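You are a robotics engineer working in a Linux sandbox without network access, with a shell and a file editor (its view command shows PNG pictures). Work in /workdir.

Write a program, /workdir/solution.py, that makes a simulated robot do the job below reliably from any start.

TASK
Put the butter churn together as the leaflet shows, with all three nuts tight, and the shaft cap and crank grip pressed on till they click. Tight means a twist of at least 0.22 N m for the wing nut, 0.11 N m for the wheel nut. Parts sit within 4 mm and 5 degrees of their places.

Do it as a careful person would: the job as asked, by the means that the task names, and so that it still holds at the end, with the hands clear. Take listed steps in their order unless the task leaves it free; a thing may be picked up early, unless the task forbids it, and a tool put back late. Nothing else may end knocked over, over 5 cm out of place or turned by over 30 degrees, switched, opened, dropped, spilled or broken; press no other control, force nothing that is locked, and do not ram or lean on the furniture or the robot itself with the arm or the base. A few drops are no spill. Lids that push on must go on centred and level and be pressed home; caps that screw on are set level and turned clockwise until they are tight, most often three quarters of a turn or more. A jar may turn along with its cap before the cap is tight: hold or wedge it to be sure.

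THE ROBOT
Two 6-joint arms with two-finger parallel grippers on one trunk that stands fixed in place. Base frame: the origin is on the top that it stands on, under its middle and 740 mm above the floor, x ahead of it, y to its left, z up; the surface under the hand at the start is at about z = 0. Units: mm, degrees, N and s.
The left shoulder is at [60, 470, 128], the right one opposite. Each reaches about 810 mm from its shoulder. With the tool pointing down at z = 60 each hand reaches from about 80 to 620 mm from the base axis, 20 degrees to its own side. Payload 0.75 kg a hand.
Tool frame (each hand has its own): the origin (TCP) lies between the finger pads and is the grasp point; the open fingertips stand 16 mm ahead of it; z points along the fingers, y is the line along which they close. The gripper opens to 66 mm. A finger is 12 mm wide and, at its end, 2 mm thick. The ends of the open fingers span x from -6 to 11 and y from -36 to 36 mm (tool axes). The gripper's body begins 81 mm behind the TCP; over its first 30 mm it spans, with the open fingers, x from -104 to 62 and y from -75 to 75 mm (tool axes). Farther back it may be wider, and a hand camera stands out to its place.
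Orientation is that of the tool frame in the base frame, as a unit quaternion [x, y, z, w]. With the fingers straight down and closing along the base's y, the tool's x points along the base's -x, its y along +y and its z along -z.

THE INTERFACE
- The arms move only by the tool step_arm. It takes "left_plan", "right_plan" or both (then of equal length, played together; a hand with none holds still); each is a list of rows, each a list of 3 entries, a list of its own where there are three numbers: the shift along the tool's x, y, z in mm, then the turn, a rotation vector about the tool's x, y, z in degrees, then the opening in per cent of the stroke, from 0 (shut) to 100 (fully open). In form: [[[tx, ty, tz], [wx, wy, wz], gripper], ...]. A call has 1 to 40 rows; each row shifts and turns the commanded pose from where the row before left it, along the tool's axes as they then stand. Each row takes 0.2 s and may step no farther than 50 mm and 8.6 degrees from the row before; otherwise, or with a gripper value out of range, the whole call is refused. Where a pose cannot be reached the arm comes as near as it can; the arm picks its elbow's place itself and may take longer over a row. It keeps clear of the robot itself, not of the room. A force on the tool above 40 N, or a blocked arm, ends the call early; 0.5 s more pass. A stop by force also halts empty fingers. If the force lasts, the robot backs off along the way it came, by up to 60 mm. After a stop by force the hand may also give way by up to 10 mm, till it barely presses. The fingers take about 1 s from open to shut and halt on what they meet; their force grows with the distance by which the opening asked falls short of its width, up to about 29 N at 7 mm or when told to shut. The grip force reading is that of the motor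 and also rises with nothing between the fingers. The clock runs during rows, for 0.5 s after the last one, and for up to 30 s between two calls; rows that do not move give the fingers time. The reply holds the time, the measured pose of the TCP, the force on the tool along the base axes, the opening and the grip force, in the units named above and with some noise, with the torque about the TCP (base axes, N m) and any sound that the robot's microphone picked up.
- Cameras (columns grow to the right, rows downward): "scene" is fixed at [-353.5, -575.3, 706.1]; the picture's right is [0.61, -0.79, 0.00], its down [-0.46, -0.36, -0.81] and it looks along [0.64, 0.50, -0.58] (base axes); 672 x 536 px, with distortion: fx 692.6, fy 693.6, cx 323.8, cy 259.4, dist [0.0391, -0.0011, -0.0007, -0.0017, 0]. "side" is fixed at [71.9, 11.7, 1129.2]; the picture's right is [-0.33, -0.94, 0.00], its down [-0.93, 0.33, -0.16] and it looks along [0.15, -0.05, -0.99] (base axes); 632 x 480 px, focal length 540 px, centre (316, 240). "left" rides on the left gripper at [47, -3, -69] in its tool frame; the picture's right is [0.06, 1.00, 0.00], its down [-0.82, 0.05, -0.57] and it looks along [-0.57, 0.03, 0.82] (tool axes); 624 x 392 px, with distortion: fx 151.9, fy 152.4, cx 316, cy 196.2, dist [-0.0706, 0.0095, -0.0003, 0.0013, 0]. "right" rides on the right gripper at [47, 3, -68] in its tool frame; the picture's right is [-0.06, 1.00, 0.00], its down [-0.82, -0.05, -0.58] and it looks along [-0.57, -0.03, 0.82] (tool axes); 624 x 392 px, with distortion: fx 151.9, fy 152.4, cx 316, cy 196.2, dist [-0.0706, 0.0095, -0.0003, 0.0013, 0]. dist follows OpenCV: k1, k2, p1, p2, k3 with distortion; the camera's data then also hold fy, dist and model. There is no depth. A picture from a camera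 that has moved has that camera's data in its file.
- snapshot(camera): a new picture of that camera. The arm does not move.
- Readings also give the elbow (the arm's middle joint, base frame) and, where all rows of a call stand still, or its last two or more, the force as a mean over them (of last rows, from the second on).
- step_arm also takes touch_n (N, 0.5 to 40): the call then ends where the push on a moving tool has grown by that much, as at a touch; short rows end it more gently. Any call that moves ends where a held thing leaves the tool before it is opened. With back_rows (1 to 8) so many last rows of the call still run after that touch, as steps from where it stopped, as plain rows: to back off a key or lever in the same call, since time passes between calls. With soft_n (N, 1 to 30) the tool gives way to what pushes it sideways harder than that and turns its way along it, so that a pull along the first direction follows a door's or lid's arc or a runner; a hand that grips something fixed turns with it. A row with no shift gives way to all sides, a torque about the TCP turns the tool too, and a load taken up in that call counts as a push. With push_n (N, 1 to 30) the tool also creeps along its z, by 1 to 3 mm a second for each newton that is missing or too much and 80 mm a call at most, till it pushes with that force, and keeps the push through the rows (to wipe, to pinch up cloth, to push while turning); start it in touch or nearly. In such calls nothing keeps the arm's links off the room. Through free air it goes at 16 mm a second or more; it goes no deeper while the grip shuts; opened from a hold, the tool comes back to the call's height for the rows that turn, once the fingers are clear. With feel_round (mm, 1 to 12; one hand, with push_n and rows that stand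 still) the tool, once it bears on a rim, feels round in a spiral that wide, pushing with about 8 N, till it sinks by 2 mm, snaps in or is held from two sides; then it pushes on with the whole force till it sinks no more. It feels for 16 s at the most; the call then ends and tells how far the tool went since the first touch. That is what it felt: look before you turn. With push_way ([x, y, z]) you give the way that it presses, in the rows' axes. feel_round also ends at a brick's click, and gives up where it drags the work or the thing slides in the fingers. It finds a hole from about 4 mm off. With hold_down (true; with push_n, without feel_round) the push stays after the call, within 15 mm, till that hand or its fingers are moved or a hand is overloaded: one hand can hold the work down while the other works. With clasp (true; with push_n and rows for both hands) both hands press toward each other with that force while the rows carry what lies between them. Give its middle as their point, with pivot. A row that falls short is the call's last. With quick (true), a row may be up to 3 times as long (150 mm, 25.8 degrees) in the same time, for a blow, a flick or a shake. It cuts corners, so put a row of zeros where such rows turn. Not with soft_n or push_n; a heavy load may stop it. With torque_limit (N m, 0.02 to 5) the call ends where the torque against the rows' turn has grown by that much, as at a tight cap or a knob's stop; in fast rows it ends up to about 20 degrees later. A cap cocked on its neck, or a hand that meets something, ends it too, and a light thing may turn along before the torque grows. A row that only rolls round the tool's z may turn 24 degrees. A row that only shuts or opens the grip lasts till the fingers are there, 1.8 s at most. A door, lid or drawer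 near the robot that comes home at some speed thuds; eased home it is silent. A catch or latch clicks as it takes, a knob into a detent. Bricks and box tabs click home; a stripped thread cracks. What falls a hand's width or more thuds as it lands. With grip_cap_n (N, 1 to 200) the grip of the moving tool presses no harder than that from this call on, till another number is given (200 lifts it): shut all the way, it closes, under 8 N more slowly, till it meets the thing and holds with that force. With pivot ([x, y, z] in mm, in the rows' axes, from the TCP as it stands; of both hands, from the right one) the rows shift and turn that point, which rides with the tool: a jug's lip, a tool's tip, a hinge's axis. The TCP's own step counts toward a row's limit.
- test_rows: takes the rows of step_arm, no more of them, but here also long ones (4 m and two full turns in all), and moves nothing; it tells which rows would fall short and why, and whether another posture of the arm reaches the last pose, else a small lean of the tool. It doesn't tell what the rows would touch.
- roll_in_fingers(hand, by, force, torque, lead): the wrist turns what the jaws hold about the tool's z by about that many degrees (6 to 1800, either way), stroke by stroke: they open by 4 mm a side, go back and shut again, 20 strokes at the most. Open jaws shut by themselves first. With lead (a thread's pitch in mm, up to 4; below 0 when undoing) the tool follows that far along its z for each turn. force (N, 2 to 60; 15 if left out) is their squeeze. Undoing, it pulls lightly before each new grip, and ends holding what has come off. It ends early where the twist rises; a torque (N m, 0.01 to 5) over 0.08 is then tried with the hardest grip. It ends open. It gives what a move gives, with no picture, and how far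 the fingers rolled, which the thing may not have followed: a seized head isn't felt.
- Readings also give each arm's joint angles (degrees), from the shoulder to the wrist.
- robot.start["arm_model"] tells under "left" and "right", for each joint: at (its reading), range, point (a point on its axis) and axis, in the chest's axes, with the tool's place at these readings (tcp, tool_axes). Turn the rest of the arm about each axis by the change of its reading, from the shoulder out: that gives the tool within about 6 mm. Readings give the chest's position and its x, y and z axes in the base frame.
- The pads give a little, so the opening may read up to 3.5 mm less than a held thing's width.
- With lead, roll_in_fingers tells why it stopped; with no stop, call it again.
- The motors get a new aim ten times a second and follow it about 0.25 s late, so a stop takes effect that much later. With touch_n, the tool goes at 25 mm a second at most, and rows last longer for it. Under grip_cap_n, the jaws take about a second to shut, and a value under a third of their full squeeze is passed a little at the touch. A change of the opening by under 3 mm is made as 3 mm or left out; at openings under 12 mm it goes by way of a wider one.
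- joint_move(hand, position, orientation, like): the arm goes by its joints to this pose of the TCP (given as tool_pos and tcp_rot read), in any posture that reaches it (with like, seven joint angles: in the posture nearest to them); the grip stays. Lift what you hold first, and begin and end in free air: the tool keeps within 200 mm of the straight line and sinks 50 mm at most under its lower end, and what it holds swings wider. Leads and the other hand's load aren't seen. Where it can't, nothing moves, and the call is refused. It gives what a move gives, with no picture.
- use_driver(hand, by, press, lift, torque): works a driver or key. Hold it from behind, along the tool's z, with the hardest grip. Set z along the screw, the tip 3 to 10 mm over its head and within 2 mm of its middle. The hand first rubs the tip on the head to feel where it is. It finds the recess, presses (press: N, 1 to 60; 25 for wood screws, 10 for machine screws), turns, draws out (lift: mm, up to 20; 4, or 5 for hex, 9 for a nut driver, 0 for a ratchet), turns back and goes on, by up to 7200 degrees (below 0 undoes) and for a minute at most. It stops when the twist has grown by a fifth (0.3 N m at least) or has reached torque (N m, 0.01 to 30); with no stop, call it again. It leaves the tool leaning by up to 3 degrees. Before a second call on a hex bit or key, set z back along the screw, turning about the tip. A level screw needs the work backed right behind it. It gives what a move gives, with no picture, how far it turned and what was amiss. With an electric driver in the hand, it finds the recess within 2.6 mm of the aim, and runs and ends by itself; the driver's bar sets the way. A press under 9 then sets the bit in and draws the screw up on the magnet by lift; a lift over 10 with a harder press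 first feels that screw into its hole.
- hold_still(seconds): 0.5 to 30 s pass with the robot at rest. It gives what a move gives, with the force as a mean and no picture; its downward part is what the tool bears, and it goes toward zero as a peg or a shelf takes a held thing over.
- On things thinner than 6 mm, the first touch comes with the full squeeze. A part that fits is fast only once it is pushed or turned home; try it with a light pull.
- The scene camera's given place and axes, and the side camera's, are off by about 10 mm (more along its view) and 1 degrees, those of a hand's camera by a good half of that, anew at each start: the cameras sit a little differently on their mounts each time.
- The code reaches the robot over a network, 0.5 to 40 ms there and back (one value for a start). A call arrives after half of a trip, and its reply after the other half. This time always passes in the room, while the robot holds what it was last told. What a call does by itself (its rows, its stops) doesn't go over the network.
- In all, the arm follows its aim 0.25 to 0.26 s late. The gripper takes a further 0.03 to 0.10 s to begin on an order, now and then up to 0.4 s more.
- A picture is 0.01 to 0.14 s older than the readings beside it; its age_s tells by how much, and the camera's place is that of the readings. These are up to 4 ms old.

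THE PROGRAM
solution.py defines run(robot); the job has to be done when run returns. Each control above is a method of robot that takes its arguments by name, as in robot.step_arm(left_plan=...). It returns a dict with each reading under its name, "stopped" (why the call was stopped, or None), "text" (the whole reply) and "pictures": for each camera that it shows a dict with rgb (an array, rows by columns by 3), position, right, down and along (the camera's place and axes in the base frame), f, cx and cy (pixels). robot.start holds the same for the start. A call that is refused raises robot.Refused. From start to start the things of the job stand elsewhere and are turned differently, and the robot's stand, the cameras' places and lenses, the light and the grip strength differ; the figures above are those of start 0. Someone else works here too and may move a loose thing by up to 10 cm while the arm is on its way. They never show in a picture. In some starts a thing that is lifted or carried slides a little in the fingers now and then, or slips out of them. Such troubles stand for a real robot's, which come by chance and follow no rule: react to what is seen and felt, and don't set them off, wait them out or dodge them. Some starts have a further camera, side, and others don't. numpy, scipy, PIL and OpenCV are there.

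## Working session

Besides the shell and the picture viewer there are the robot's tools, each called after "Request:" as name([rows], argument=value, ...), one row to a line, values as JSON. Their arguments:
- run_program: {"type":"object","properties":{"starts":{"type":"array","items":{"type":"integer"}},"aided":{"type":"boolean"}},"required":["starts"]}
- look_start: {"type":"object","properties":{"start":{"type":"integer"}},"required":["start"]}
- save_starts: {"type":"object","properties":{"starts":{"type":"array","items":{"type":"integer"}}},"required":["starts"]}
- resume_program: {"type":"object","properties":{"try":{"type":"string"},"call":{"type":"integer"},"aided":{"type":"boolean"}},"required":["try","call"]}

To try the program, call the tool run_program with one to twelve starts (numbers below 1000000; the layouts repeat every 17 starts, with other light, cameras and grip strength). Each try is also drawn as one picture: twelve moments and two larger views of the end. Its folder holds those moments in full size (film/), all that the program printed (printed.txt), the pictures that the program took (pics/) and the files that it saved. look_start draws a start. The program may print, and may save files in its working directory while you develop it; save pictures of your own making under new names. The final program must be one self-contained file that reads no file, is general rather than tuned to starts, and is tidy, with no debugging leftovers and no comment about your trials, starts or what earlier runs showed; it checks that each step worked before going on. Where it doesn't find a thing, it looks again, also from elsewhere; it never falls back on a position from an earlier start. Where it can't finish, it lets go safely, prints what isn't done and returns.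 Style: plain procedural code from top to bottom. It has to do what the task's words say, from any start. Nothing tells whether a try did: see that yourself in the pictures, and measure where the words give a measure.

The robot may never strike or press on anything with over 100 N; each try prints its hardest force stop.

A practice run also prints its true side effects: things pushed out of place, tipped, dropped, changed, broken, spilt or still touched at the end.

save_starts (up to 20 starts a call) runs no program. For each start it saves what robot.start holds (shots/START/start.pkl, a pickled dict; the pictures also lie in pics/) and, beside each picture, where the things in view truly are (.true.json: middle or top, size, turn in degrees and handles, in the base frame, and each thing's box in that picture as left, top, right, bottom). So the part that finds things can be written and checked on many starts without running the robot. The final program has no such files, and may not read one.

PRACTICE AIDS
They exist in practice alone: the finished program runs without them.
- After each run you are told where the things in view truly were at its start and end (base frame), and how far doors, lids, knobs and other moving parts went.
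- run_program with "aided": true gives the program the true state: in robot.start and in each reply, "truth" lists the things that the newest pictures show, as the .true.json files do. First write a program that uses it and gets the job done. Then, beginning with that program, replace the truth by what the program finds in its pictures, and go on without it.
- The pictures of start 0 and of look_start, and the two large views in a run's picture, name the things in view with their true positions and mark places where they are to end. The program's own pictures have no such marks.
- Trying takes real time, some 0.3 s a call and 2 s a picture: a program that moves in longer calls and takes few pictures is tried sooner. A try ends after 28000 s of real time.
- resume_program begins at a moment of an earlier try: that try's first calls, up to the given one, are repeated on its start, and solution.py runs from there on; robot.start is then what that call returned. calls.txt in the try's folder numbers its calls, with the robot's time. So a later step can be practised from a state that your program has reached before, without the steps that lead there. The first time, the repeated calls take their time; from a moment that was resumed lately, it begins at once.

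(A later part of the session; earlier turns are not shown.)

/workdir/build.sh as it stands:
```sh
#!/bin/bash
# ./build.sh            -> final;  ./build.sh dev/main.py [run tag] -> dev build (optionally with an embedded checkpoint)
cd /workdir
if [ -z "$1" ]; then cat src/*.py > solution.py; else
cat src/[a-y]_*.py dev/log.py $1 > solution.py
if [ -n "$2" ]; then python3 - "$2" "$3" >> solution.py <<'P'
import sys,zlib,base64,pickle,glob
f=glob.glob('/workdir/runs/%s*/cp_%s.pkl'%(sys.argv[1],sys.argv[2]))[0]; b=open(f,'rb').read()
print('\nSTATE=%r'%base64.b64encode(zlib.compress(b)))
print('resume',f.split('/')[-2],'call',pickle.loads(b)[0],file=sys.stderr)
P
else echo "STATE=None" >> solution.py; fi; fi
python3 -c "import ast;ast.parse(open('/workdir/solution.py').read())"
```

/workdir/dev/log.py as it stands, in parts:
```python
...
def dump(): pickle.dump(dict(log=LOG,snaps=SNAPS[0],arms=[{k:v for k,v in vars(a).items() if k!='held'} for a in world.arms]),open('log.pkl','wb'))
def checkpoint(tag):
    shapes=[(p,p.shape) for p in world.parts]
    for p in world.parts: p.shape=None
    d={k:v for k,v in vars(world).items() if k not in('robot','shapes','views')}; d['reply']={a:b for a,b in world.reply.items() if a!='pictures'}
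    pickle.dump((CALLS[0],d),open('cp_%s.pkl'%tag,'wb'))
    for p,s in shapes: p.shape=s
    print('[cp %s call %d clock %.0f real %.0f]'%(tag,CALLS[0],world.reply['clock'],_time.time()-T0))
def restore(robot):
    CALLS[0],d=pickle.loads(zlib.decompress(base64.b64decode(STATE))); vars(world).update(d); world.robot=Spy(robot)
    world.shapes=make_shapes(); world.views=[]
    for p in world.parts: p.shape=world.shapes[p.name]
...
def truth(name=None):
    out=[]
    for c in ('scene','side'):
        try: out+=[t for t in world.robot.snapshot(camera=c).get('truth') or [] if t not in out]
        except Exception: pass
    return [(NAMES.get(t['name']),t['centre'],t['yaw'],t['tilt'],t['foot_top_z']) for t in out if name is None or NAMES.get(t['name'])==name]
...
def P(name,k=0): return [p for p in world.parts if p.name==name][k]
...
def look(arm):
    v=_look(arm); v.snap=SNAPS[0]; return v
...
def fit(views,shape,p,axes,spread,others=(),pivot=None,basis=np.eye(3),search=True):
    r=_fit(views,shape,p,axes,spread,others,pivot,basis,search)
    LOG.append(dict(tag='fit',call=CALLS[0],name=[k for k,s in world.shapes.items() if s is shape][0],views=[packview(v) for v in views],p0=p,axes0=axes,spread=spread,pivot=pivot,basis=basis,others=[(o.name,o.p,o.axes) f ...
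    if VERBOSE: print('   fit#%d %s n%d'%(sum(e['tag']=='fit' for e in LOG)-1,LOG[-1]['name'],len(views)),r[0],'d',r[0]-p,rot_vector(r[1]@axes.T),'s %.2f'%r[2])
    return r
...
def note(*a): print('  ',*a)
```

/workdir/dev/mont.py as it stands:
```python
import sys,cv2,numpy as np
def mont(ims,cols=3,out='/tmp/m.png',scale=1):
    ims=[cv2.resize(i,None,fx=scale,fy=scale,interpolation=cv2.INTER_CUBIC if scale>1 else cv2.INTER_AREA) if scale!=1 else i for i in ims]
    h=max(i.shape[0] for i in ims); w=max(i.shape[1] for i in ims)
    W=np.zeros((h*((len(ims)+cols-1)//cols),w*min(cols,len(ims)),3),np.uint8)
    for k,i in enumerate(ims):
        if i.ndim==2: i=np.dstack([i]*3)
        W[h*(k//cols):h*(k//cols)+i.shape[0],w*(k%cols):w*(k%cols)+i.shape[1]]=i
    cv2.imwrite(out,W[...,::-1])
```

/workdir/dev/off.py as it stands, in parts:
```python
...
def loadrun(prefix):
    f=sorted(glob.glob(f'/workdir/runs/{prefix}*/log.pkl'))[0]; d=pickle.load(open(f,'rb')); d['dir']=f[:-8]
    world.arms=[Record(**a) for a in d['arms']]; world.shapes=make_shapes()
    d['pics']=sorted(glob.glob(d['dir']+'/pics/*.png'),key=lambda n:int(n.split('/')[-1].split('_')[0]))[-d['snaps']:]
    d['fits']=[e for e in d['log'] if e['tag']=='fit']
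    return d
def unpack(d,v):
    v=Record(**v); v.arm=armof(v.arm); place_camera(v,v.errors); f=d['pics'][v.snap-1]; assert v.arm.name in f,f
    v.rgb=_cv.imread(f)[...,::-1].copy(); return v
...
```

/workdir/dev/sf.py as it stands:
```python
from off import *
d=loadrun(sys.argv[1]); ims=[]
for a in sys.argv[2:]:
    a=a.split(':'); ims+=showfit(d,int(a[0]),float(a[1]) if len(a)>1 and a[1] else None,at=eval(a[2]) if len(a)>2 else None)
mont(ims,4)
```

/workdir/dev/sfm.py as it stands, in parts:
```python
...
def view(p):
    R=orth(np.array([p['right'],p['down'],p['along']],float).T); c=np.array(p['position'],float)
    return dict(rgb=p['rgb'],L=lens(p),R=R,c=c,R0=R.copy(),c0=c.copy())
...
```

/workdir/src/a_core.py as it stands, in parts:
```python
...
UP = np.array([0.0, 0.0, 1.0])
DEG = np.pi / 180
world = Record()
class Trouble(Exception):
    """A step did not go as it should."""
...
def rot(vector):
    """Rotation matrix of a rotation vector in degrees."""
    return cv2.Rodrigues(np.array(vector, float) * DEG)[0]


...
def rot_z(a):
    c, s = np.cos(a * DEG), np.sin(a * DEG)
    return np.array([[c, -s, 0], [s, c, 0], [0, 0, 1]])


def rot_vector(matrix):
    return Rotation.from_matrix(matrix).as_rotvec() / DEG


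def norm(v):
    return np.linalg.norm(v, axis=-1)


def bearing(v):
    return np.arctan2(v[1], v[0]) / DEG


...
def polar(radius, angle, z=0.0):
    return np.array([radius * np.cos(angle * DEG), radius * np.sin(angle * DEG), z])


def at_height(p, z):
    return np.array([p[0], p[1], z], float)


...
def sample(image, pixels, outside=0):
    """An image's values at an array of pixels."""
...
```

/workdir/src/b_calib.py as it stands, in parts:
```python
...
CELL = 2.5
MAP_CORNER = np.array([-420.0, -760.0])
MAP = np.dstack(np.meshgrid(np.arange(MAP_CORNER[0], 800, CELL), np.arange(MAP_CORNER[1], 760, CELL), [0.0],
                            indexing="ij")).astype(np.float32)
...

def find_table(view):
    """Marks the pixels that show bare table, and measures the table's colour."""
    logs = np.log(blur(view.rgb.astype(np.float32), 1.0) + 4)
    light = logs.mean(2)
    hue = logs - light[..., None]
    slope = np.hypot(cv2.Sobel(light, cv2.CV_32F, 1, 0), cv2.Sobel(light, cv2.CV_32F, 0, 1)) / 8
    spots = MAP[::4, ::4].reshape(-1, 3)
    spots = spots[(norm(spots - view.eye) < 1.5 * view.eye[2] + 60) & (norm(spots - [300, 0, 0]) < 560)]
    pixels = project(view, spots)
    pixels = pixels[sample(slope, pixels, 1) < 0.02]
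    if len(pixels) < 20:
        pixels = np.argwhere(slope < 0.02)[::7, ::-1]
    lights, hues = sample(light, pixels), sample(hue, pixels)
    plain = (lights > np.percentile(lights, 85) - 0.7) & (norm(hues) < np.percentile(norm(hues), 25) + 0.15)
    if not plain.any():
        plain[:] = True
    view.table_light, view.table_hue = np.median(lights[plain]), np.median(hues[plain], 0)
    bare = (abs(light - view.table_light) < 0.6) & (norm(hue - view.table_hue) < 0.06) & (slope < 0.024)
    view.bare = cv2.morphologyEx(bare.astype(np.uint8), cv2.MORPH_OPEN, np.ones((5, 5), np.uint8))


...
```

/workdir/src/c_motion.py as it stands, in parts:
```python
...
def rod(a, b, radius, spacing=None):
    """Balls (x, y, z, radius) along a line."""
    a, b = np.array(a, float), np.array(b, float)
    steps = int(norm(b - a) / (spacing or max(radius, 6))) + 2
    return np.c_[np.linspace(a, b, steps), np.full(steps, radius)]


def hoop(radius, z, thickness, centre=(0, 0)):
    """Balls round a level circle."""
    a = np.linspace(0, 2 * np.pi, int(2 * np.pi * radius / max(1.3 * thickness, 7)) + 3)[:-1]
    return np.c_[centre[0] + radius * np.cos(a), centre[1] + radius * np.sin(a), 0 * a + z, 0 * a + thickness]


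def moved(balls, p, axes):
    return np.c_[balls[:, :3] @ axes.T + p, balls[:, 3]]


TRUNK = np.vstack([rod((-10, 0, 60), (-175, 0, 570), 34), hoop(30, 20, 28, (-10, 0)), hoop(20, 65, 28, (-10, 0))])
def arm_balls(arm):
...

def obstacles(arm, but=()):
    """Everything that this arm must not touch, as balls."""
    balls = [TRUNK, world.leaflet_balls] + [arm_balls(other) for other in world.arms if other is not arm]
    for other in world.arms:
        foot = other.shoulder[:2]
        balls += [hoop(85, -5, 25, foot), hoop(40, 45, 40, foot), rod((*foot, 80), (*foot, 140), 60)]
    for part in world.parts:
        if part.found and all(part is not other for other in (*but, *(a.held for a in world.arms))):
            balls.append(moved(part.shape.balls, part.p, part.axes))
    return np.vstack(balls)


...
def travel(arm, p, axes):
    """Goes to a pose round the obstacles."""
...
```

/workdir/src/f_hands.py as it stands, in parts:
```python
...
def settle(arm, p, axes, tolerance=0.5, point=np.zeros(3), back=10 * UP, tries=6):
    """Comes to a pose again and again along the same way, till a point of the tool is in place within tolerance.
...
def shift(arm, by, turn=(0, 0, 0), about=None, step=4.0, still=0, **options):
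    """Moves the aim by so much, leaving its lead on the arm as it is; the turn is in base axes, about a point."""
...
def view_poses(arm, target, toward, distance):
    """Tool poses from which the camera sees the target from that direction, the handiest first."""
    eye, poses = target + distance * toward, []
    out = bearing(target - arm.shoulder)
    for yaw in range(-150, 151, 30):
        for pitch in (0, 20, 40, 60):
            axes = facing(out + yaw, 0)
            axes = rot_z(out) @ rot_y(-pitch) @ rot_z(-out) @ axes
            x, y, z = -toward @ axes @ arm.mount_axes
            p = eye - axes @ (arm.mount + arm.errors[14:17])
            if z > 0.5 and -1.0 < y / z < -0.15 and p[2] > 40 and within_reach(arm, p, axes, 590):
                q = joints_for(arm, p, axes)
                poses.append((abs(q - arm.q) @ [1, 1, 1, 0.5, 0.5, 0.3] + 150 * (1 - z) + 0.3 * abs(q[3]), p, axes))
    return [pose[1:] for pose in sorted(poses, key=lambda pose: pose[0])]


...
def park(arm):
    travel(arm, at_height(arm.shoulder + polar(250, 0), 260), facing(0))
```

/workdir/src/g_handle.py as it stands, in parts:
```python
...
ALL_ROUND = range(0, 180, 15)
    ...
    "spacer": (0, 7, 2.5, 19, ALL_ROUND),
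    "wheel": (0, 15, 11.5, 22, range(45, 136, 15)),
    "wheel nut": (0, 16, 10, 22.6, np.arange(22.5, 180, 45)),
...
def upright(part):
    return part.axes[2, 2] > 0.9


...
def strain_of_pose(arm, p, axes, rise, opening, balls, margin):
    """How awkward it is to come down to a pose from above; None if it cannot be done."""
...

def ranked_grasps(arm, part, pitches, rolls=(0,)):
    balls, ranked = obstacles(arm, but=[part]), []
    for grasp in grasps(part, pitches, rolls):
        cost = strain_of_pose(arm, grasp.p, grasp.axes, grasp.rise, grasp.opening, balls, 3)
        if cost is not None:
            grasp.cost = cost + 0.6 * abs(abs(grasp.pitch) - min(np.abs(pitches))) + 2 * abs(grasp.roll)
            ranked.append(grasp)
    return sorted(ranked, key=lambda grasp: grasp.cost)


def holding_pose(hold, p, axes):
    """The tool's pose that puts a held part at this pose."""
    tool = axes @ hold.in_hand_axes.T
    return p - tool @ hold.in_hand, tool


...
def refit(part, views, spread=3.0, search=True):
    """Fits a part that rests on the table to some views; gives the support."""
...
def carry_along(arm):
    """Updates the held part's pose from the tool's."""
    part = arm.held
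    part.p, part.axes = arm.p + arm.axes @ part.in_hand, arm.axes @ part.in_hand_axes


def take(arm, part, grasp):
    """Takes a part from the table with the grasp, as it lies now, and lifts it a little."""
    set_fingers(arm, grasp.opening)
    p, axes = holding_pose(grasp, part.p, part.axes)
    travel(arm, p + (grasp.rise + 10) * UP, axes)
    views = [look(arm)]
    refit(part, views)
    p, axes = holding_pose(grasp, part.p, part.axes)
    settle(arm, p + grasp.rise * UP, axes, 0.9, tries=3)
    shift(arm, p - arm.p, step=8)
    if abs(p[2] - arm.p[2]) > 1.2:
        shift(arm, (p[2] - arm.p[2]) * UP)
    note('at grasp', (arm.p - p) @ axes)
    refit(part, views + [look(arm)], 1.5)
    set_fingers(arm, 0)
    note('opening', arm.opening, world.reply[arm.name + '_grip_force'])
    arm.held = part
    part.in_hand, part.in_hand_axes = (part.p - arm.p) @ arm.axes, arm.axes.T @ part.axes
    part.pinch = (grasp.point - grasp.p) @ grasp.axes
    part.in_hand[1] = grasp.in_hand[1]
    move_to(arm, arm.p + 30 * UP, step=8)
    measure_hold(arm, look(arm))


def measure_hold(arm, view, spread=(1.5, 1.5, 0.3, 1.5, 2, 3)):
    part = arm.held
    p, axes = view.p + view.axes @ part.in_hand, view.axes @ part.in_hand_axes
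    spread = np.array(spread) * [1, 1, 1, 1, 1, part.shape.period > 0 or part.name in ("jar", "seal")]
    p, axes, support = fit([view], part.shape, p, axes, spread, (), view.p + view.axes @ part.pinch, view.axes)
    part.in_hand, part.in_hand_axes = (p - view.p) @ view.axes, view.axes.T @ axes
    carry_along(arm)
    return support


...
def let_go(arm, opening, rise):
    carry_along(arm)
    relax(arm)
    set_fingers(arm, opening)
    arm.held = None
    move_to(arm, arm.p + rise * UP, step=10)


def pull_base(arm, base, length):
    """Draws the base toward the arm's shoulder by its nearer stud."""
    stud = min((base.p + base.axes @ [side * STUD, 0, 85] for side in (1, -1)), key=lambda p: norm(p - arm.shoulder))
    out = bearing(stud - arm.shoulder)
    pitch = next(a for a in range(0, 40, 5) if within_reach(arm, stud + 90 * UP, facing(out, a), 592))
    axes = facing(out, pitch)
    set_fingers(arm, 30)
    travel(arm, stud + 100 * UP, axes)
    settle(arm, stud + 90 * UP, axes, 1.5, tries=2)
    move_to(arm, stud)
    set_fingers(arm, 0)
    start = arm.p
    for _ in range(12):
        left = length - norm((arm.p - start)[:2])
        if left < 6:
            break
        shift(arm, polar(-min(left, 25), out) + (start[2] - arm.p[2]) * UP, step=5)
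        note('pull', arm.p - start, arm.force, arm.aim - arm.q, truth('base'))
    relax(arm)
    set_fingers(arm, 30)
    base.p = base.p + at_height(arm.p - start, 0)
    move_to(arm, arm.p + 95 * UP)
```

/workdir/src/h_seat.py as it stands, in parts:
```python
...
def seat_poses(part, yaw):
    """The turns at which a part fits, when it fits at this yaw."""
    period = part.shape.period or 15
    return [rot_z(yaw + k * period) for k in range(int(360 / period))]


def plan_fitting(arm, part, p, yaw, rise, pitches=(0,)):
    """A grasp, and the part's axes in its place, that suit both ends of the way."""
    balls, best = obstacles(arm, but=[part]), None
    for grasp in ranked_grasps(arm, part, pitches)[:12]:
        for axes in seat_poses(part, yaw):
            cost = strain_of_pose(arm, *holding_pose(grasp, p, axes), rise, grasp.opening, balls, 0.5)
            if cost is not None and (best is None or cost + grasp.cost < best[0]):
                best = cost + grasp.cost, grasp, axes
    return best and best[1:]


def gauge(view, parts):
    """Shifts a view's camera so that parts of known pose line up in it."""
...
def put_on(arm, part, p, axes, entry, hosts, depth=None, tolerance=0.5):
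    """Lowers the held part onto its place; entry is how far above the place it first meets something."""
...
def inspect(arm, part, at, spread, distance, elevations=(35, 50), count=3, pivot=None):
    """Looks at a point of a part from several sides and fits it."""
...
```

View /tmp/m.png

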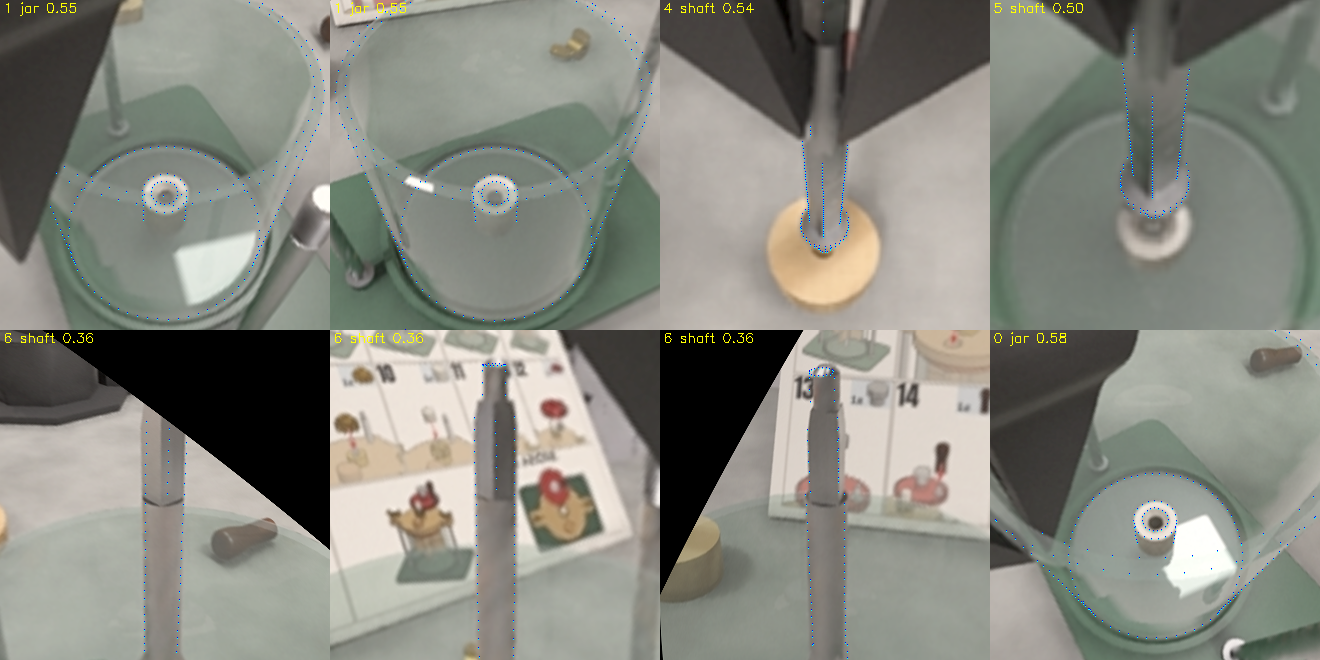

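```bash
cd /workdir && python3 - <<'E'
s=open('src/f_hands.py').read()
s=s.replace("if z > 0.5 and -1.0 < y / z < -0.15 and","if z > 0.6 and -0.8 < y / z < -0.1 and")
open('src/f_hands.py','w').write(s)
s=open('src/g_handle.py').read()
i=s.index('def pull_base')
s=s[:i]+'''def footprint(part):
    return moved(part.shape.balls, part.p, part.axes) * [1, 1, 0, 1]


def room_at(spots, but, keep_off):
    """The distance from each spot of the table to the nearest thing."""
    balls = np.vstack([footprint(part) for part in world.parts if part.found and part is not but] + list(keep_off)
                      + [TRUNK[TRUNK[:, 2] < 120] + [0, 0, 0, 25], world.leaflet_balls + [0, 0, 0, 25]])
    return np.array([(norm(balls[:, :2] - spot[:2]) - balls[:, 3]).min() for spot in spots])


def set_down_poses(part, grasp, spot):
    """Poses of a held part on the table at a spot: upright, if it stands or is held so that it can be stood up."""
    axes = part.axes
    if not upright(part) and abs(grasp.pitch) > 35 and grasp.axes[:, 2] @ at_height(axes[:, 2], 0) < 0:
        way = np.cross(axes[:, 2], UP)
        axes = rot(way / norm(way) * min(np.arccos(axes[2, 2]) / DEG, abs(grasp.pitch) + 46)) @ axes
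        spot = spot + 7.6 * norm(axes[:2, 2]) * UP
    else:
        spot = spot + part.p[2] * UP
    return [(spot, rot_z(yaw) @ axes) for yaw in range(0, 360, 20)]


def plan_shifting(part, suits, keep_off=()):
    """An arm, a grasp and a free spot to which a part can be brought so that it suits there."""
    spots = MAP[::8, ::8].reshape(-1, 3).astype(float)
    reaches = np.array([norm((spots - arm.shoulder)[:, :2]) for arm in world.arms])
    spots = spots[(reaches.min(0) > 240) & (reaches.min(0) < 540) & (sample(world.table, map_pixels(spots)) > 0.99)]
    spare = room_at(spots, part, keep_off) - (part.shape.radius if upright(part) else part.shape.height - 10)
    order = np.argsort(0.15 * norm(spots - part.p) - np.minimum(spare, 55))
    spots = [spot for spot in spots[order][spare[order] > 14] if suits(spot, None)]
    pitches = (0, 15, -15, 30, -30) if upright(part) else (0, 20, -20, 39, -39)
    choices = [(grasp.cost, n, arm, grasp) for arm in world.arms
               for n, grasp in enumerate(ranked_grasps(arm, part, pitches, (0, 7, -7)))]
    choices.sort(key=lambda c: (not upright(set_down_part(part, *set_down_poses(part, c[3], spots[0])[0])), c[0]))
    balls = {arm.name: obstacles(arm, but=[part]) for arm in world.arms}
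    tried = {}
    for _, _, arm, grasp in choices:
        kind = arm.name, grasp.pitch, grasp.roll, round(grasp.in_hand_axes[0, 2])
        tried[kind] = tried.get(kind, 0) + 1
        if tried[kind] > 2:
            continue
        for spot in [spot for spot in spots if norm((spot - arm.shoulder)[:2]) < 585 + 3 * abs(grasp.pitch)][:25]:
            poses = [(strain_of_pose(arm, *holding_pose(grasp, p, axes), grasp.rise + 10, grasp.opening, balls[arm.name], 4), n, p, axes)
                     for n, (p, axes) in enumerate(set_down_poses(part, grasp, spot))]
            for _, _, p, axes in sorted(pose for pose in poses if pose[0] is not None)[:4]:
                if suits(spot, set_down_part(part, p, axes)):
                    return arm, grasp, p, axes
    return None


def set_down_part(part, p, axes):
    """The part as it will rest once it is let go at this pose."""
    if axes[2, 2] > 0.9:
        p, axes = at_height(p, 0), rot_z(bearing(axes[:, 0]))
    return Record(**{**vars(part), "p": p, "axes": axes, "stands_for": part})


def shift_part(part, arm, grasp, p, axes):
    take(arm, part, grasp)
    tool_p, tool = holding_pose(grasp, p, axes)
    tool_p = tool_p + at_height(p - tool_p - tool @ part.in_hand, 0)
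    travel(arm, tool_p + 24 * UP, tool)
    settle(arm, tool_p + 14 * UP, tool, 2, tries=1)
    shift(arm, (tool_p[2] - arm.p[2] - 2) * UP)
    note('set down', arm.p - tool_p, arm.force)
    let_go(arm, grasp.opening, grasp.rise + 10)
    rest = set_down_part(part, p, axes)
    part.p, part.axes = at_height(part.p, rest.p[2]), rest.axes
    return refit(part, [look(arm)], 4)


'''+s[i:]
s=s.replace("balls, ranked = obstacles(arm, but=[part]), []","balls, ranked = obstacles(arm, but=[getattr(part, \"stands_for\", part)]), []")
open('src/g_handle.py','w').write(s)
s=open('src/b_calib.py').read()
s=s.replace('''def find_table(view):''','''def map_pixels(points):
    return (points[..., 1::-1] - MAP_CORNER[::-1]) / CELL


def find_table(view):''')
open('src/b_calib.py','w').write(s)
s=open('src/h_seat.py').read()
s=s.replace('''    balls, best = obstacles(arm, but=[part]), None
    for grasp in ranked_grasps(arm, part, pitches)[:12]:
        for axes in seat_poses(part, yaw):''','''    balls, best = obstacles(arm, but=[getattr(part, "stands_for", part)]), None
    for grasp in ranked_grasps(arm, part, pitches):
        if best and best[0] < grasp.cost + 2:
            break
        if part.name == "paddle" and grasp.in_hand[0] < 0:
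            continue
        for axes in seat_poses(part, yaw):''')
s=s.replace("    return best and best[1:]","    return best and (best[0], arm, *best[1:])")
s+='''def fetch(part, p, yaw, rise, pitches):
    """Takes the part with the hand that can best put it at its place; brings it within reach first where need be."""
    for _ in range(3):
        plans = [plan for arm in world.arms for plan in [upright(part) and plan_fitting(arm, part, p, yaw, rise, pitches)] if plan]
        if plans:
            _, arm, grasp, axes = min(plans, key=lambda plan: plan[0])
            note('fetch', part.name, arm.name, grasp.pitch)
            make_way(arm)
            take(arm, part, grasp)
            return arm, grasp, axes
        worker = min(world.arms, key=lambda arm: norm(arm.shoulder - p))

        def suits(spot, rest):
            if rest is None:
                return norm((spot - worker.shoulder)[:2]) < 560
            return not upright(rest) or plan_fitting(worker, rest, p, yaw, rise)

        plan = plan_shifting(part, suits)
        if not plan:
            break
        note('shift', part.name, plan[0].name, plan[1].pitch, plan[1].roll, plan[2])
        make_way(plan[0])
        shift_part(part, *plan)
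    raise Trouble("the %s cannot be taken" % part.name)


def make_way(arm):
    for other in world.arms:
        if other is not arm and norm(other.p - other.shoulder - polar(250, 0, 130)) > 40:
            park(other)


'''
open('src/h_seat.py','w').write(s)
E
cat > dev/m6.py <<'E'
def run(robot):
  try:
    restore(robot); L,R=world.arms; rb=world.robot
    world.table=np.zeros(MAP.shape[:2],'f4'); world.table[(MAP[...,0]>40)&(MAP[...,0]<700)&(abs(MAP[...,1])<560)]=1
    b=P('base'); j=P('jar'); s=P('shaft'); PIT=(0,15,-15,30,-30)
    for k in (0,1):
        V,_=inspect(L,s,[0,0,125],[1,1,1,1,1,15],105,(20,35),3); top=s.p+s.axes@[0,0,158]; yaw=bearing(s.axes[:,0]); note(top,yaw,truth('shaft'))
        d=P('paddle',k); seat=at_height(top,46+30*k)
        arm,g,A=fetch(d,at_height(seat,103),yaw,90,PIT)
        put_on(arm,d,seat,A,top[2]-seat[2],[s],depth=100-seat[2],tolerance=.7); let_go(arm,g.opening,70); d.p=seat; note(truth('paddle'),world.reply['text'][-200:])
        checkpoint('paddle%d'%k)
    d=P('seal'); seat=j.p+101*UP
    arm,g,A=fetch(d,seat,0,70,PIT); checkpoint('seal_up')
    put_on(arm,d,seat,A,11,[j,b],depth=-4,tolerance=.7); let_go(arm,g.opening,60); note(truth('seal'))
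    checkpoint('seal')
  finally: dump()
E
./build.sh dev/m6.py 013 shaft
```

```text
resume 013_start9 call 175
```

Request:
resume_program(try="013_start9", call=175, aided=true)

```text
start 9: the program ran to its end; ended at 421 s after 114 calls; force stops 0; side effects: none; picture: runs/014_start9/film.png
truly, at the start (base frame, mm): churn base middle [330.0, 13.0, 74.0], turned -93.0 degrees; churn jar middle [329.0, 239.0, 56.0], turned -6.0 degrees; churn shaft middle [450.0, 180.0, 83.0], turned -90.0 degrees; churn paddle middle [545.0, 288.0, 15.0], turned -66.0 degrees; churn paddle middle [499.0, 448.0, 15.0], turned 19.0 degrees; seal ring middle [338.0, 422.0, 7.0], turned 133.0 degrees; churn lid middle [302.0, -211.0, 28.0], turned -90.0 degrees; small pinion middle [418.0, -346.0, 8.0], turned 45.0 degrees; spacer bush middle [430.0, -228.0, 6.0], turned 157.0 degrees; crank wheel middle [609.0, -457.0, 14.0], turned 40.0 degrees; cork stopper middle [221.0, 174.0, 13.0], turned 16.0 degrees; wing nut middle [448.0, -28.0, 8.0], turned 122.0 degrees; wing nut middle [511.0, -425.0, 8.0], turned 8.0 degrees; shaft cap middle [200.0, 292.0, 8.0], turned -69.0 degrees; wheel nut middle [593.0, -309.0, 11.0], turned -77.0 degrees; crank grip middle [130.0, -68.0, 10.0], turned 177.0 degrees
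truly, at the end (base frame, mm): churn base middle [310.0, 64.0, 74.0], turned -78.0 degrees; churn jar middle [310.0, 62.0, 66.0], turned -60.0 degrees; churn shaft middle [310.0, 62.0, 96.0], turned -88.0 degrees; churn paddle middle [310.0, 62.0, 62.0], turned 92.0 degrees; churn paddle middle [310.0, 62.0, 92.0], turned -88.0 degrees; seal ring middle [311.0, 62.0, 118.0], turned 91.0 degrees; churn lid middle [302.0, -211.0, 28.0], turned -90.0 degrees; small pinion middle [418.0, -346.0, 8.0], turned 45.0 degrees; spacer bush middle [430.0, -228.0, 6.0], turned 157.0 degrees; crank wheel middle [609.0, -457.0, 14.0], turned 40.0 degrees; cork stopper middle [221.0, 174.0, 13.0], turned 16.0 degrees; wing nut middle [448.0, -28.0, 8.0], turned 122.0 degrees; wing nut middle [511.0, -425.0, 8.0], turned 8.0 degrees; shaft cap middle [200.0, 292.0, 8.0], turned -69.0 degrees; wheel nut middle [593.0, -309.0, 11.0], turned -77.0 degrees; crank grip middle [130.0, -68.0, 10.0], turned 177.0 degrees
] s 0.82
   at grasp [ 0.47 -0.87 -0.22]
   fit#7 paddle n2 [501.08 447.41   0.  ] d [0.04 0.05 0.  ] [ 0.  0. -0.] s 0.81
   opening 4.8 33.2
   fit#8 paddle n1 [499.33 447.35  25.45] d [ 0.5   0.06 -0.22] [-0.18 -0.61 -0.05] s 0.82
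   fit#9 paddle n1 [311.47  62.26 176.52] d [-0.18  0.03  0.01] [-0.08  0.1   0.1 ] s 0.66
   gauge [0. 0. 0.] miss [-0.28 -0.09  0.3 ] part [ -0.28  -0.09 103.22] [('paddle', [311.0, 63.0, 62.0], 91.0, 0, [47.0, 77.0]), ('paddle', [310.0, 62.0, 194.0], -89.0, 1, [179.0, 210.0])]
   entered [-0.02 -0.61 90.1 ] 97.91551071831617 [  7.3 -11.5   4.2]
   down [-1.28 -0.8  28.32] [ 2.9 -3.3 -0.4] [('paddle', [310.0, 62.0, 62.0], 91.0, 1, [46.0, 78.0]), ('paddle', [309.0, 61.0, 120.0], -89.0, 0, [104.0, 135.0])]
   [('paddle', [311.0, 63.0, 62.0], 91.0, 0, [47.0, 77.0]), ('paddle', [311.0, 62.0, 92.0], -90.0, 0, [77.0, 107.0])] 2]
right_elbow: [8.9, -469.9, 430.0]
left joints allow a turn about the tool's z of: [140.0, -200.0]
chest position: [-0.1, -0.0, 128.0]
chest axes: [[1.0, 0.0, 0.0], [0.0, 1.0, 0.0], [0.0, 0.0, 1.0]]
[cp paddle1 call 244 clock 362 real 67]
   fetch seal left 0
   fit#10 seal n1 [339.55 421.32   0.  ] d [ 1.55 -0.68  0.  ] [0. 0. 0.] s 0.94
   at grasp [0.02 0.05 0.96]
   fit#11 seal n2 [339.56 421.45   0.  ] d [0.01 0.14 0.  ] [0. 0. 0.] s 0.93
   opening 10.9 33.2
   fit#12 seal n1 [336.28 421.33  28.13] d [-1.65 -0.37 -0.39] [-0.41 -0.17  1.33] s 0.94
[cp seal_up call 254 clock 378 real 74]
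   fit#13 seal n1 [311.45  62.04 124.2 ] d [-0.12  0.26 -0.28] [-0.01  0.32  0.32] s 0.89
   gauge [-0.3  -0.39 -0.02] miss [ 0.13  0.6  -0.63] part [-0.18  0.21 15.37] [('seal', [311.0, 61.0, 133.0], 90.0, 0, [125.0, 140.0])]
   entered [ 0.03 -1.87  8.58] 11 [ 1.4 -2.   9. ]
   fit#14 seal n1 [311.53  61.67 123.86] d [-0.37  1.04  0.08] [-2.67 -1.61  1.47] s 0.88
   gauge [-0.58 -0.41  0.11] miss [ 0.33 -0.64 -0.29] part [-0.25 -1.06 15.71] [('seal', [311.0, 60.0, 133.0], 90.0, 0, [126.0, 141.0])]
   entered [-0.72 -1.2   8.92] 11 [ 3.1 -4.2  8.6]
   fit#15 seal n1 [311.53  61.34 125.06] d [ 0.09 -0.02 -0.09] [-1.62 -0.74  0.23] s 0.90
   gauge [-0.7  -0.56  0.09] miss [ 0.46 -0.13  0.75] part [-0.24 -0.69 16.75] [('seal', [311.0, 60.0, 134.0], 90.0, 0, [127.0, 142.0])]
   entered [-0.53 -1.11  7.74] 11 [ 1.9 -3.   9.6]
   down [-0.21 -0.23  4.02] [ 0.9 -0.4 15.8] [('seal', [311.0, 61.0, 124.0], 91.0, 6, [108.0, 139.0])]
   [('seal', [311.0, 62.0, 118.0], 91.0, 0, [111.0, 125.0])]
[cp seal call 289 clock 421 real 97]
```

```bash
cd /workdir && head -22 runs/014_start9/printed.txt | cut -c1-230; cd dev; python3 sf.py 014 0:30:[0,0,135] 4 5:60:[0,0,100] 9 13
```

```text
   fit#0 shaft n3 [311.12  62.4   15.92] d [-1.63  2.15 -0.36] [  1.14   0.54 -12.07] s 0.46
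   [310.85  63.   173.91] -91.04106372902037 [('shaft', [311.0, 63.0, 96.0], -90.0, 0, [17.0, 175.0])]
   fetch paddle left 0
   fit#1 paddle n1 [545.41 287.25   0.  ] d [ 0.41 -0.75  0.  ] [ 0.    0.   -0.54] s 0.76
   at grasp [-0.17  0.06 -0.45]
   fit#2 paddle n2 [545.51 287.35   0.  ] d [0.1 0.1 0. ] [ 0.    0.   -0.02] s 0.76
   opening 4.8 32.8
   fit#3 paddle n1 [542.23 288.54  24.16] d [ 0.13  0.19 -0.24] [0.4  0.07 0.12] s 0.76
   fit#4 paddle n1 [311.51  62.04 177.42] d [-0.06  0.07 -0.1 ] [-0.17  0.05 -0.05] s 0.67
   gauge [-1.4  -0.39  0.  ] miss [ 0.03  0.17 -0.03] part [ -1.36  -0.21 132.88] [('paddle', [309.0, 62.0, 194.0], 89.0, 0, [179.0, 209.0]), ('paddle', [499.0, 448.0, 15.0], 19.0, 0, [0.0, 30.0])]
   entered [ -1.32  -0.1  120.83] 127.91442062328369 [  8.  -10.9   3.1]
   down [-1.47 -0.78 57.  ] [ 4.9 -7.5  0.9] [('paddle', [309.0, 62.0, 118.0], 89.0, 0, [103.0, 133.0]), ('paddle', [499.0, 448.0, 15.0], 19.0, 0, [0.0, 30.0])]
   [('paddle', [311.0, 63.0, 62.0], 91.0, 0, [47.0, 77.0]), ('paddle', [499.0, 448.0, 15.0], 19.0, 0, [0.0, 30.0])] 2]
right_elbow: [8.9, -469.9, 430.0]
left joints allow a turn about the tool's z of: [140.0, -210.0]
chest position: [-0.1, -0.0, 128.0]
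chest axes: [[1.0, 0.0, 0.0], [0.0, 1.0, 0.0], [0.0, 0.0, 1.0]]
[cp paddle0 call 210 clock 314 real 48]
   fit#5 shaft n3 [311.05  62.39  15.92] d [-0.07 -0.    0.  ] [0.06 0.03 2.12] s 0.48
   [310.85  62.82 173.92] -88.92485445547287 [('shaft', [311.0, 63.0, 96.0], -89.0, 0, [17.0, 175.0])]
   fetch paddle left 0
   fit#6 paddle n1 [501.05 447.36   0.  ] d [ 2.05 -0.64  0.  ] [0.   0.   0.19] s 0.82
```

View /tmp/m.png

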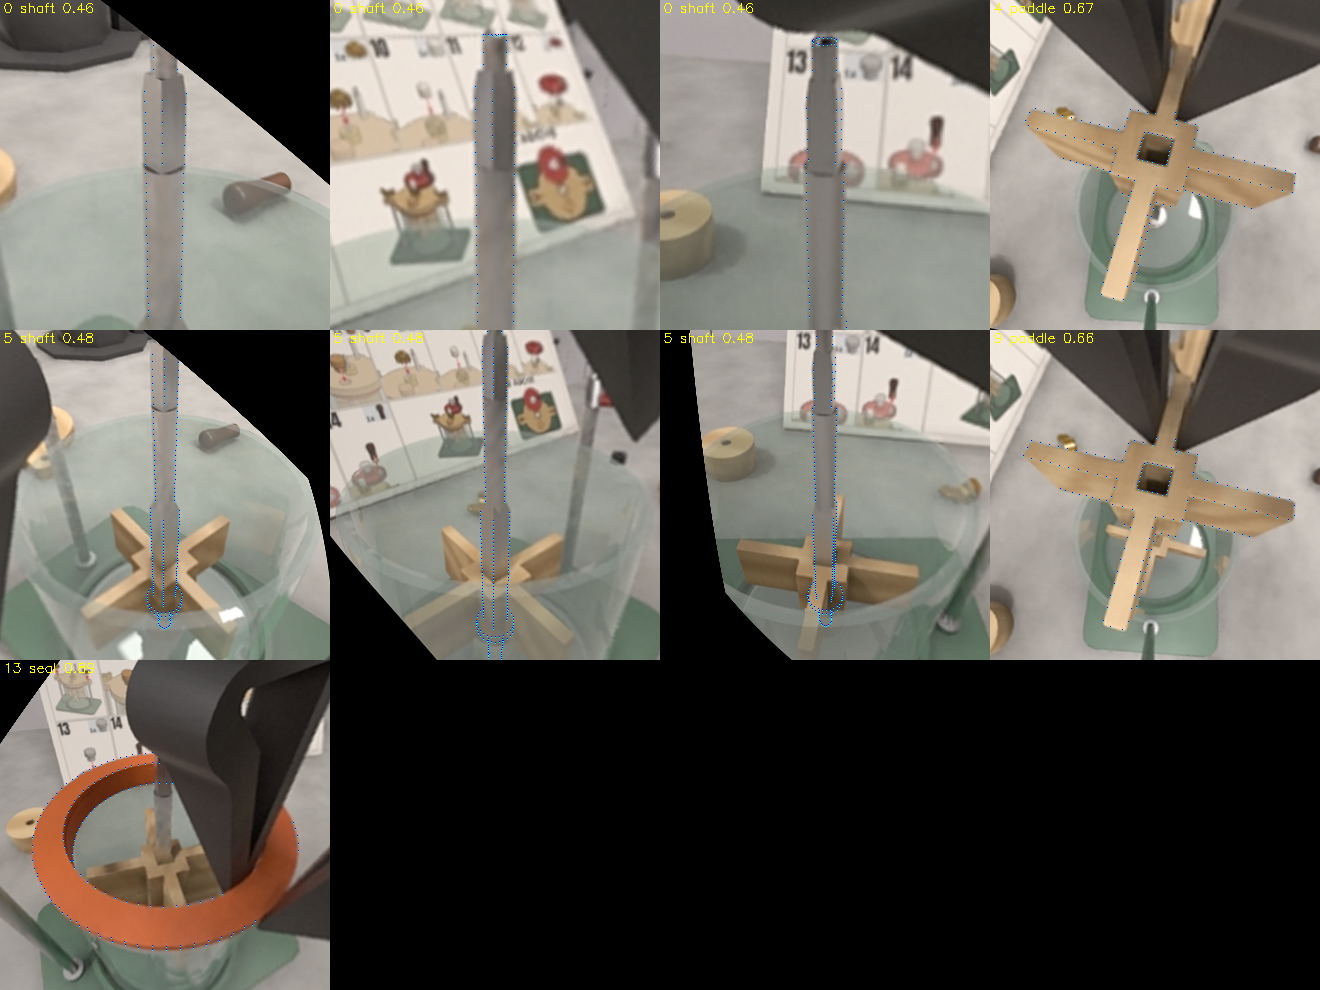

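```bash
cd /workdir && python3 - <<'E'
s=open('src/h_seat.py').read()
s=s.replace('''    period = part.shape.period or 15
''','''    period = part.shape.period or 15
''')
open('src/h_seat.py','w').write(s)
E
cat > dev/m7.py <<'E'
def run(robot):
  try:
    restore(robot); L,R=world.arms; rb=world.robot
    b=P('base'); j=P('jar'); s=P('shaft'); PIT=(0,15,-15,30,-30); e=P('seal'); e.p=j.p+101*UP; e.axes=np.eye(3)
    V,_=inspect(L,s,[0,0,135],[1,1,1,1,1,5],115,(25,40),3); top=s.p+s.axes@[0,0,158]; note(top,truth('shaft'))
    refit(b,V,1.5)
    d=P('lid'); yaw=bearing(b.axes[:,0]); yaw+=180*(b.axes[0,1]<0); seat=b.p+125*UP
    arm,g,A=fetch(d,seat,yaw,70,PIT); checkpoint('lid_up')
    hov=at_height(top,seat[2])
    put_on(arm,d,hov,A,top[2]-seat[2],[b,e],depth=29,tolerance=.5); checkpoint('lid_shaft')
    v=look(arm); measure_hold(arm,v); note(gauge(v,[b]),d.p-seat,rot_vector(d.axes@A.T))
    shift(arm,at_height(seat-d.p,0),rot_vector(A@d.axes.T)*UP); carry_along(d and arm); note(d.p-seat,rot_vector(d.axes@A.T))
    for k in range(4):
        shift(arm,-8*UP); carry_along(arm); note(d.p-seat,rot_vector(d.axes@A.T),arm.force,truth('lid'))
    checkpoint('lid_down')
  finally: dump()
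E
./build.sh dev/m7.py 014 seal
```

```text
resume 014_start9 call 289
```

Request:
resume_program(try="014_start9", call=289, aided=true)

```text
start 9: the program crashed; ended at 467 s after 27 calls; force stops 0; side effects: none; picture: runs/015_start9/film.png
truly, at the start (base frame, mm): churn base middle [330.0, 13.0, 74.0], turned -93.0 degrees; churn jar middle [329.0, 239.0, 56.0], turned -6.0 degrees; churn shaft middle [450.0, 180.0, 83.0], turned -90.0 degrees; churn paddle middle [545.0, 288.0, 15.0], turned -66.0 degrees; churn paddle middle [499.0, 448.0, 15.0], turned 19.0 degrees; seal ring middle [338.0, 422.0, 7.0], turned 133.0 degrees; churn lid middle [302.0, -211.0, 28.0], turned -90.0 degrees; small pinion middle [418.0, -346.0, 8.0], turned 45.0 degrees; spacer bush middle [430.0, -228.0, 6.0], turned 157.0 degrees; crank wheel middle [609.0, -457.0, 14.0], turned 40.0 degrees; cork stopper middle [221.0, 174.0, 13.0], turned 16.0 degrees; wing nut middle [448.0, -28.0, 8.0], turned 122.0 degrees; wing nut middle [511.0, -425.0, 8.0], turned 8.0 degrees; shaft cap middle [200.0, 292.0, 8.0], turned -69.0 degrees; wheel nut middle [593.0, -309.0, 11.0], turned -77.0 degrees; crank grip middle [130.0, -68.0, 10.0], turned 177.0 degrees
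truly, at the end (base frame, mm): churn base middle [310.0, 64.0, 74.0], turned -78.0 degrees; churn jar middle [310.0, 62.0, 66.0], turned -60.0 degrees; churn shaft middle [310.0, 62.0, 96.0], turned -88.0 degrees; churn paddle middle [310.0, 62.0, 62.0], turned 92.0 degrees; churn paddle middle [310.0, 62.0, 92.0], turned -88.0 degrees; seal ring middle [311.0, 62.0, 118.0], turned 91.0 degrees; churn lid middle [59.0, 196.0, 28.0], turned 171.0 degrees; small pinion middle [418.0, -346.0, 8.0], turned 45.0 degrees; spacer bush middle [430.0, -228.0, 6.0], turned 157.0 degrees; crank wheel middle [609.0, -457.0, 14.0], turned 40.0 degrees; cork stopper middle [221.0, 174.0, 13.0], turned 16.0 degrees; wing nut middle [448.0, -28.0, 8.0], turned 122.0 degrees; wing nut middle [511.0, -425.0, 8.0], turned 8.0 degrees; shaft cap middle [200.0, 292.0, 8.0], turned -69.0 degrees; wheel nut middle [593.0, -309.0, 11.0], turned -77.0 degrees; crank grip middle [130.0, -68.0, 10.0], turned 177.0 degrees
   fit#0 shaft n3 [310.91  62.24  15.85] d [-0.14 -0.15 -0.06] [ 0.18 -0.19 -0.56] s 0.47
   [310.18  62.17 173.85] [('shaft', [310.0, 62.0, 96.0], -88.0, 0, [17.0, 175.0])]
   fit#1 base n3 [310.79  63.87   0.  ] d [-0.13 -0.1   0.  ] [ 0.    0.   -0.23] s 0.52
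   shift lid right -30 0 [ 60. 200.   0.]
   fit#2 lid n1 [ 297.69 -211.68    0.  ] d [-0.81 -0.68  0.  ] [0.   0.   0.01] s 0.74
   at grasp [ 3.09 -0.43 -7.34]
   fit#3 lid n2 [ 297.52 -211.37    0.  ] d [-0.16  0.31  0.  ] [0.   0.   0.09] s 0.77
   opening 22.1 32.4
   fit#4 lid n1 [ 300.84 -213.82   24.25] d [ 0.07  1.87 -0.65] [-0.03  0.32  2.54] s 0.53
   set down [1.   0.47 2.14] [-0.5  2.3  2.5]
   fit#5 lid n1 [ 60.13 199.75   0.  ] d [-0.95 -0.73  0.  ] [ 0.    0.   12.52] s 0.42
Traceback (most recent call last):
  File "solution.py", line 1373, in run
    arm,g,A=fetch(d,seat,yaw,70,PIT); checkpoint('lid_up')
            ~~~~~^^^^^^^^^^^^^^^^^^^
  File "solution.py", line 1282, in fetch
    raise Trouble("the %s cannot be taken" % part.name)
<run_path>.Trouble: the lid cannot be taken
```

```bash
cd /workdir/dev; python3 sf.py 015 3 4 5; python3 - <<'E'
from off import *
d=loadrun('015')
for k in (3,4,5):
    v=unpack(d,d['fits'][k]['views'][-1]); print(v.p,v.axes[:,2],v.axes[:,0],v.q,v.eye)
E
```

```text
[ 303.9  -206.74   40.73] [-0.35 -0.35 -0.87] [-0.62 -0.61  0.49] [46.11 28.47  1.05  3.04 89.62  0.8 ] [ 290.54 -206.73  132.04]
[ 306.89 -209.16   59.56] [-0.35 -0.36 -0.86] [-0.61 -0.6   0.51] [45.61 27.39 -0.84  2.83 93.45  0.47] [ 294.46 -208.12  150.99]
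[ 60.7  193.36  88.57] [-0.13  0.47 -0.87] [-0.23  0.84  0.49] [ 86.8   50.05 -48.09  12.35  60.07 158.52] [ 66.42 205.7  179.84]
```

View /tmp/m.png

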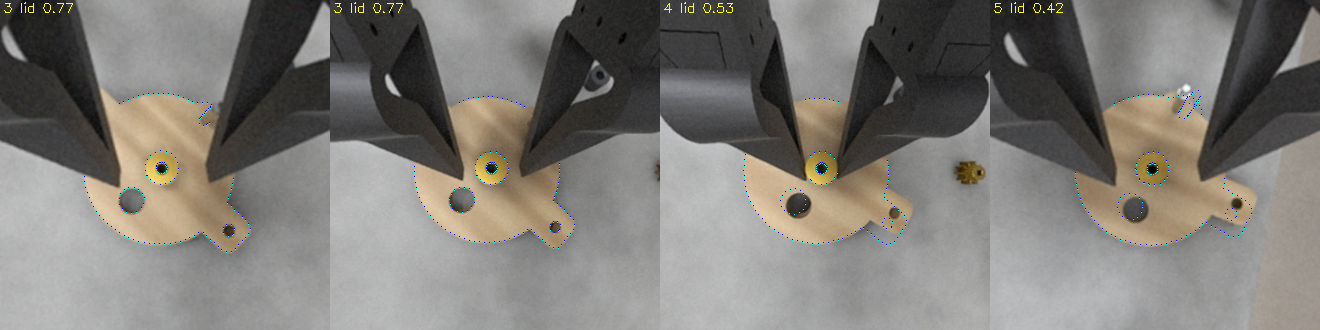

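```bash
cd /workdir && python3 - <<'E'
s=open('src/c_motion.py').read()
s=s.replace('''def obstacles(arm, but=()):
    """Everything that this arm must not touch, as balls."""
    balls = [TRUNK, world.leaflet_balls] + [arm_balls(other) for other in world.arms if other is not arm]
    for other in world.arms:
        foot = other.shoulder[:2]
        balls += [hoop(85, -5, 25, foot), hoop(40, 45, 40, foot), rod((*foot, 80), (*foot, 140), 60)]
    for part in world.parts:
        if part.found and all(part is not other for other in (*but, *(a.held for a in world.arms))):
            balls.append(moved(part.shape.balls, part.p, part.axes))
    return np.vstack(balls)
''','''def fixtures():
    balls = [TRUNK, world.leaflet_balls]
    for arm in world.arms:
        foot = arm.shoulder[:2]
        balls += [hoop(85, -5, 25, foot), hoop(40, 45, 40, foot), rod((*foot, 80), (*foot, 140), 60)]
    return np.vstack(balls)


def things(but=None):
    """The fixtures and all parts that lie about or are fitted, as balls."""
    skipped = [getattr(but, "stands_for", but)] + [arm.held for arm in world.arms]
    return np.vstack([fixtures()] + [moved(part.shape.balls, part.p, part.axes) for part in world.parts
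                                     if part.found and not any(part is other for other in skipped)])


def obstacles(arm):
    """Everything that this arm must not touch, as balls."""
    return np.vstack([things()] + [arm_balls(other) for other in world.arms if other is not arm])
''')
open('src/c_motion.py','w').write(s)
s=open('src/g_handle.py').read()
s=s.replace('''balls, ranked = obstacles(arm, but=[getattr(part, "stands_for", part)]), []''','''balls, ranked = np.vstack([things(but=part), moved(pegs(part), part.p, part.axes)]), []''')
s=s.replace('''    balls = {arm.name: obstacles(arm, but=[part]) for arm in world.arms}
    tried = {}''','''    balls, tried = things(but=part), {}''').replace("balls[arm.name]","balls")
s=s.replace('''def ranked_grasps(''','''def pegs(part):
    """The balls of a part's axle or pin, which the hand must keep off."""
    balls = part.shape.balls
    return balls[(part.name in ("lid", "wheel")) & (balls[:, 2] > 15) & (norm(balls[:, :2]) > 20)]


def ranked_grasps(''')
s=s.replace('''    "wheel": (0, 15, 11.5, 22, range(45, 136, 15)),''','''    "wheel": (0, 15, 11.5, 22, ALL_ROUND),''')
s=s.replace('''    p, axes, support = fit([view], part.shape, p, axes, spread, (), view.p + view.axes @ part.pinch, view.axes)
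''','''    pinch = view.p + view.axes @ part.pinch
    fits = [fit([view], part.shape, p, axes, spread, (), pinch, view.axes)]
    if fits[0][2] < 0.85 * part.support:
        fits.append(fit([view], part.shape, p, axes, spread * [2, 1, 10, 2, 4, 4], (), pinch, view.axes))
    p, axes, support = fits[-1] if fits[-1][2] > fits[0][2] + 0.04 else fits[0]
''')
s=s.replace("    refit(part, views + [look(arm)], 1.5)\n","    part.support = refit(part, views + [look(arm)], 1.5)\n")
s=s.replace('''    tool_p, tool = holding_pose(grasp, p, axes)
    tool_p = tool_p + at_height(p - tool_p - tool @ part.in_hand, 0)
''','''    tool = holding_pose(grasp, p, axes)[1]
    tool_p = p - tool @ part.in_hand
''')
open('src/g_handle.py','w').write(s)
s=open('src/h_seat.py').read()
s=s.replace('''balls, best = obstacles(arm, but=[getattr(part, "stands_for", part)]), None''','''balls, best = things(but=part), None''')
open('src/h_seat.py','w').write(s)
E
sed -i 's/b=P(.base.); j=P(.jar.); s=P(.shaft.); PIT/world.table[MAP[...,0]<110]=0; b=P("base"); j=P("jar"); s=P("shaft"); PIT/' dev/m7.py; ./build.sh dev/m7.py 014 seal
```

```text
resume 014_start9 call 289
```

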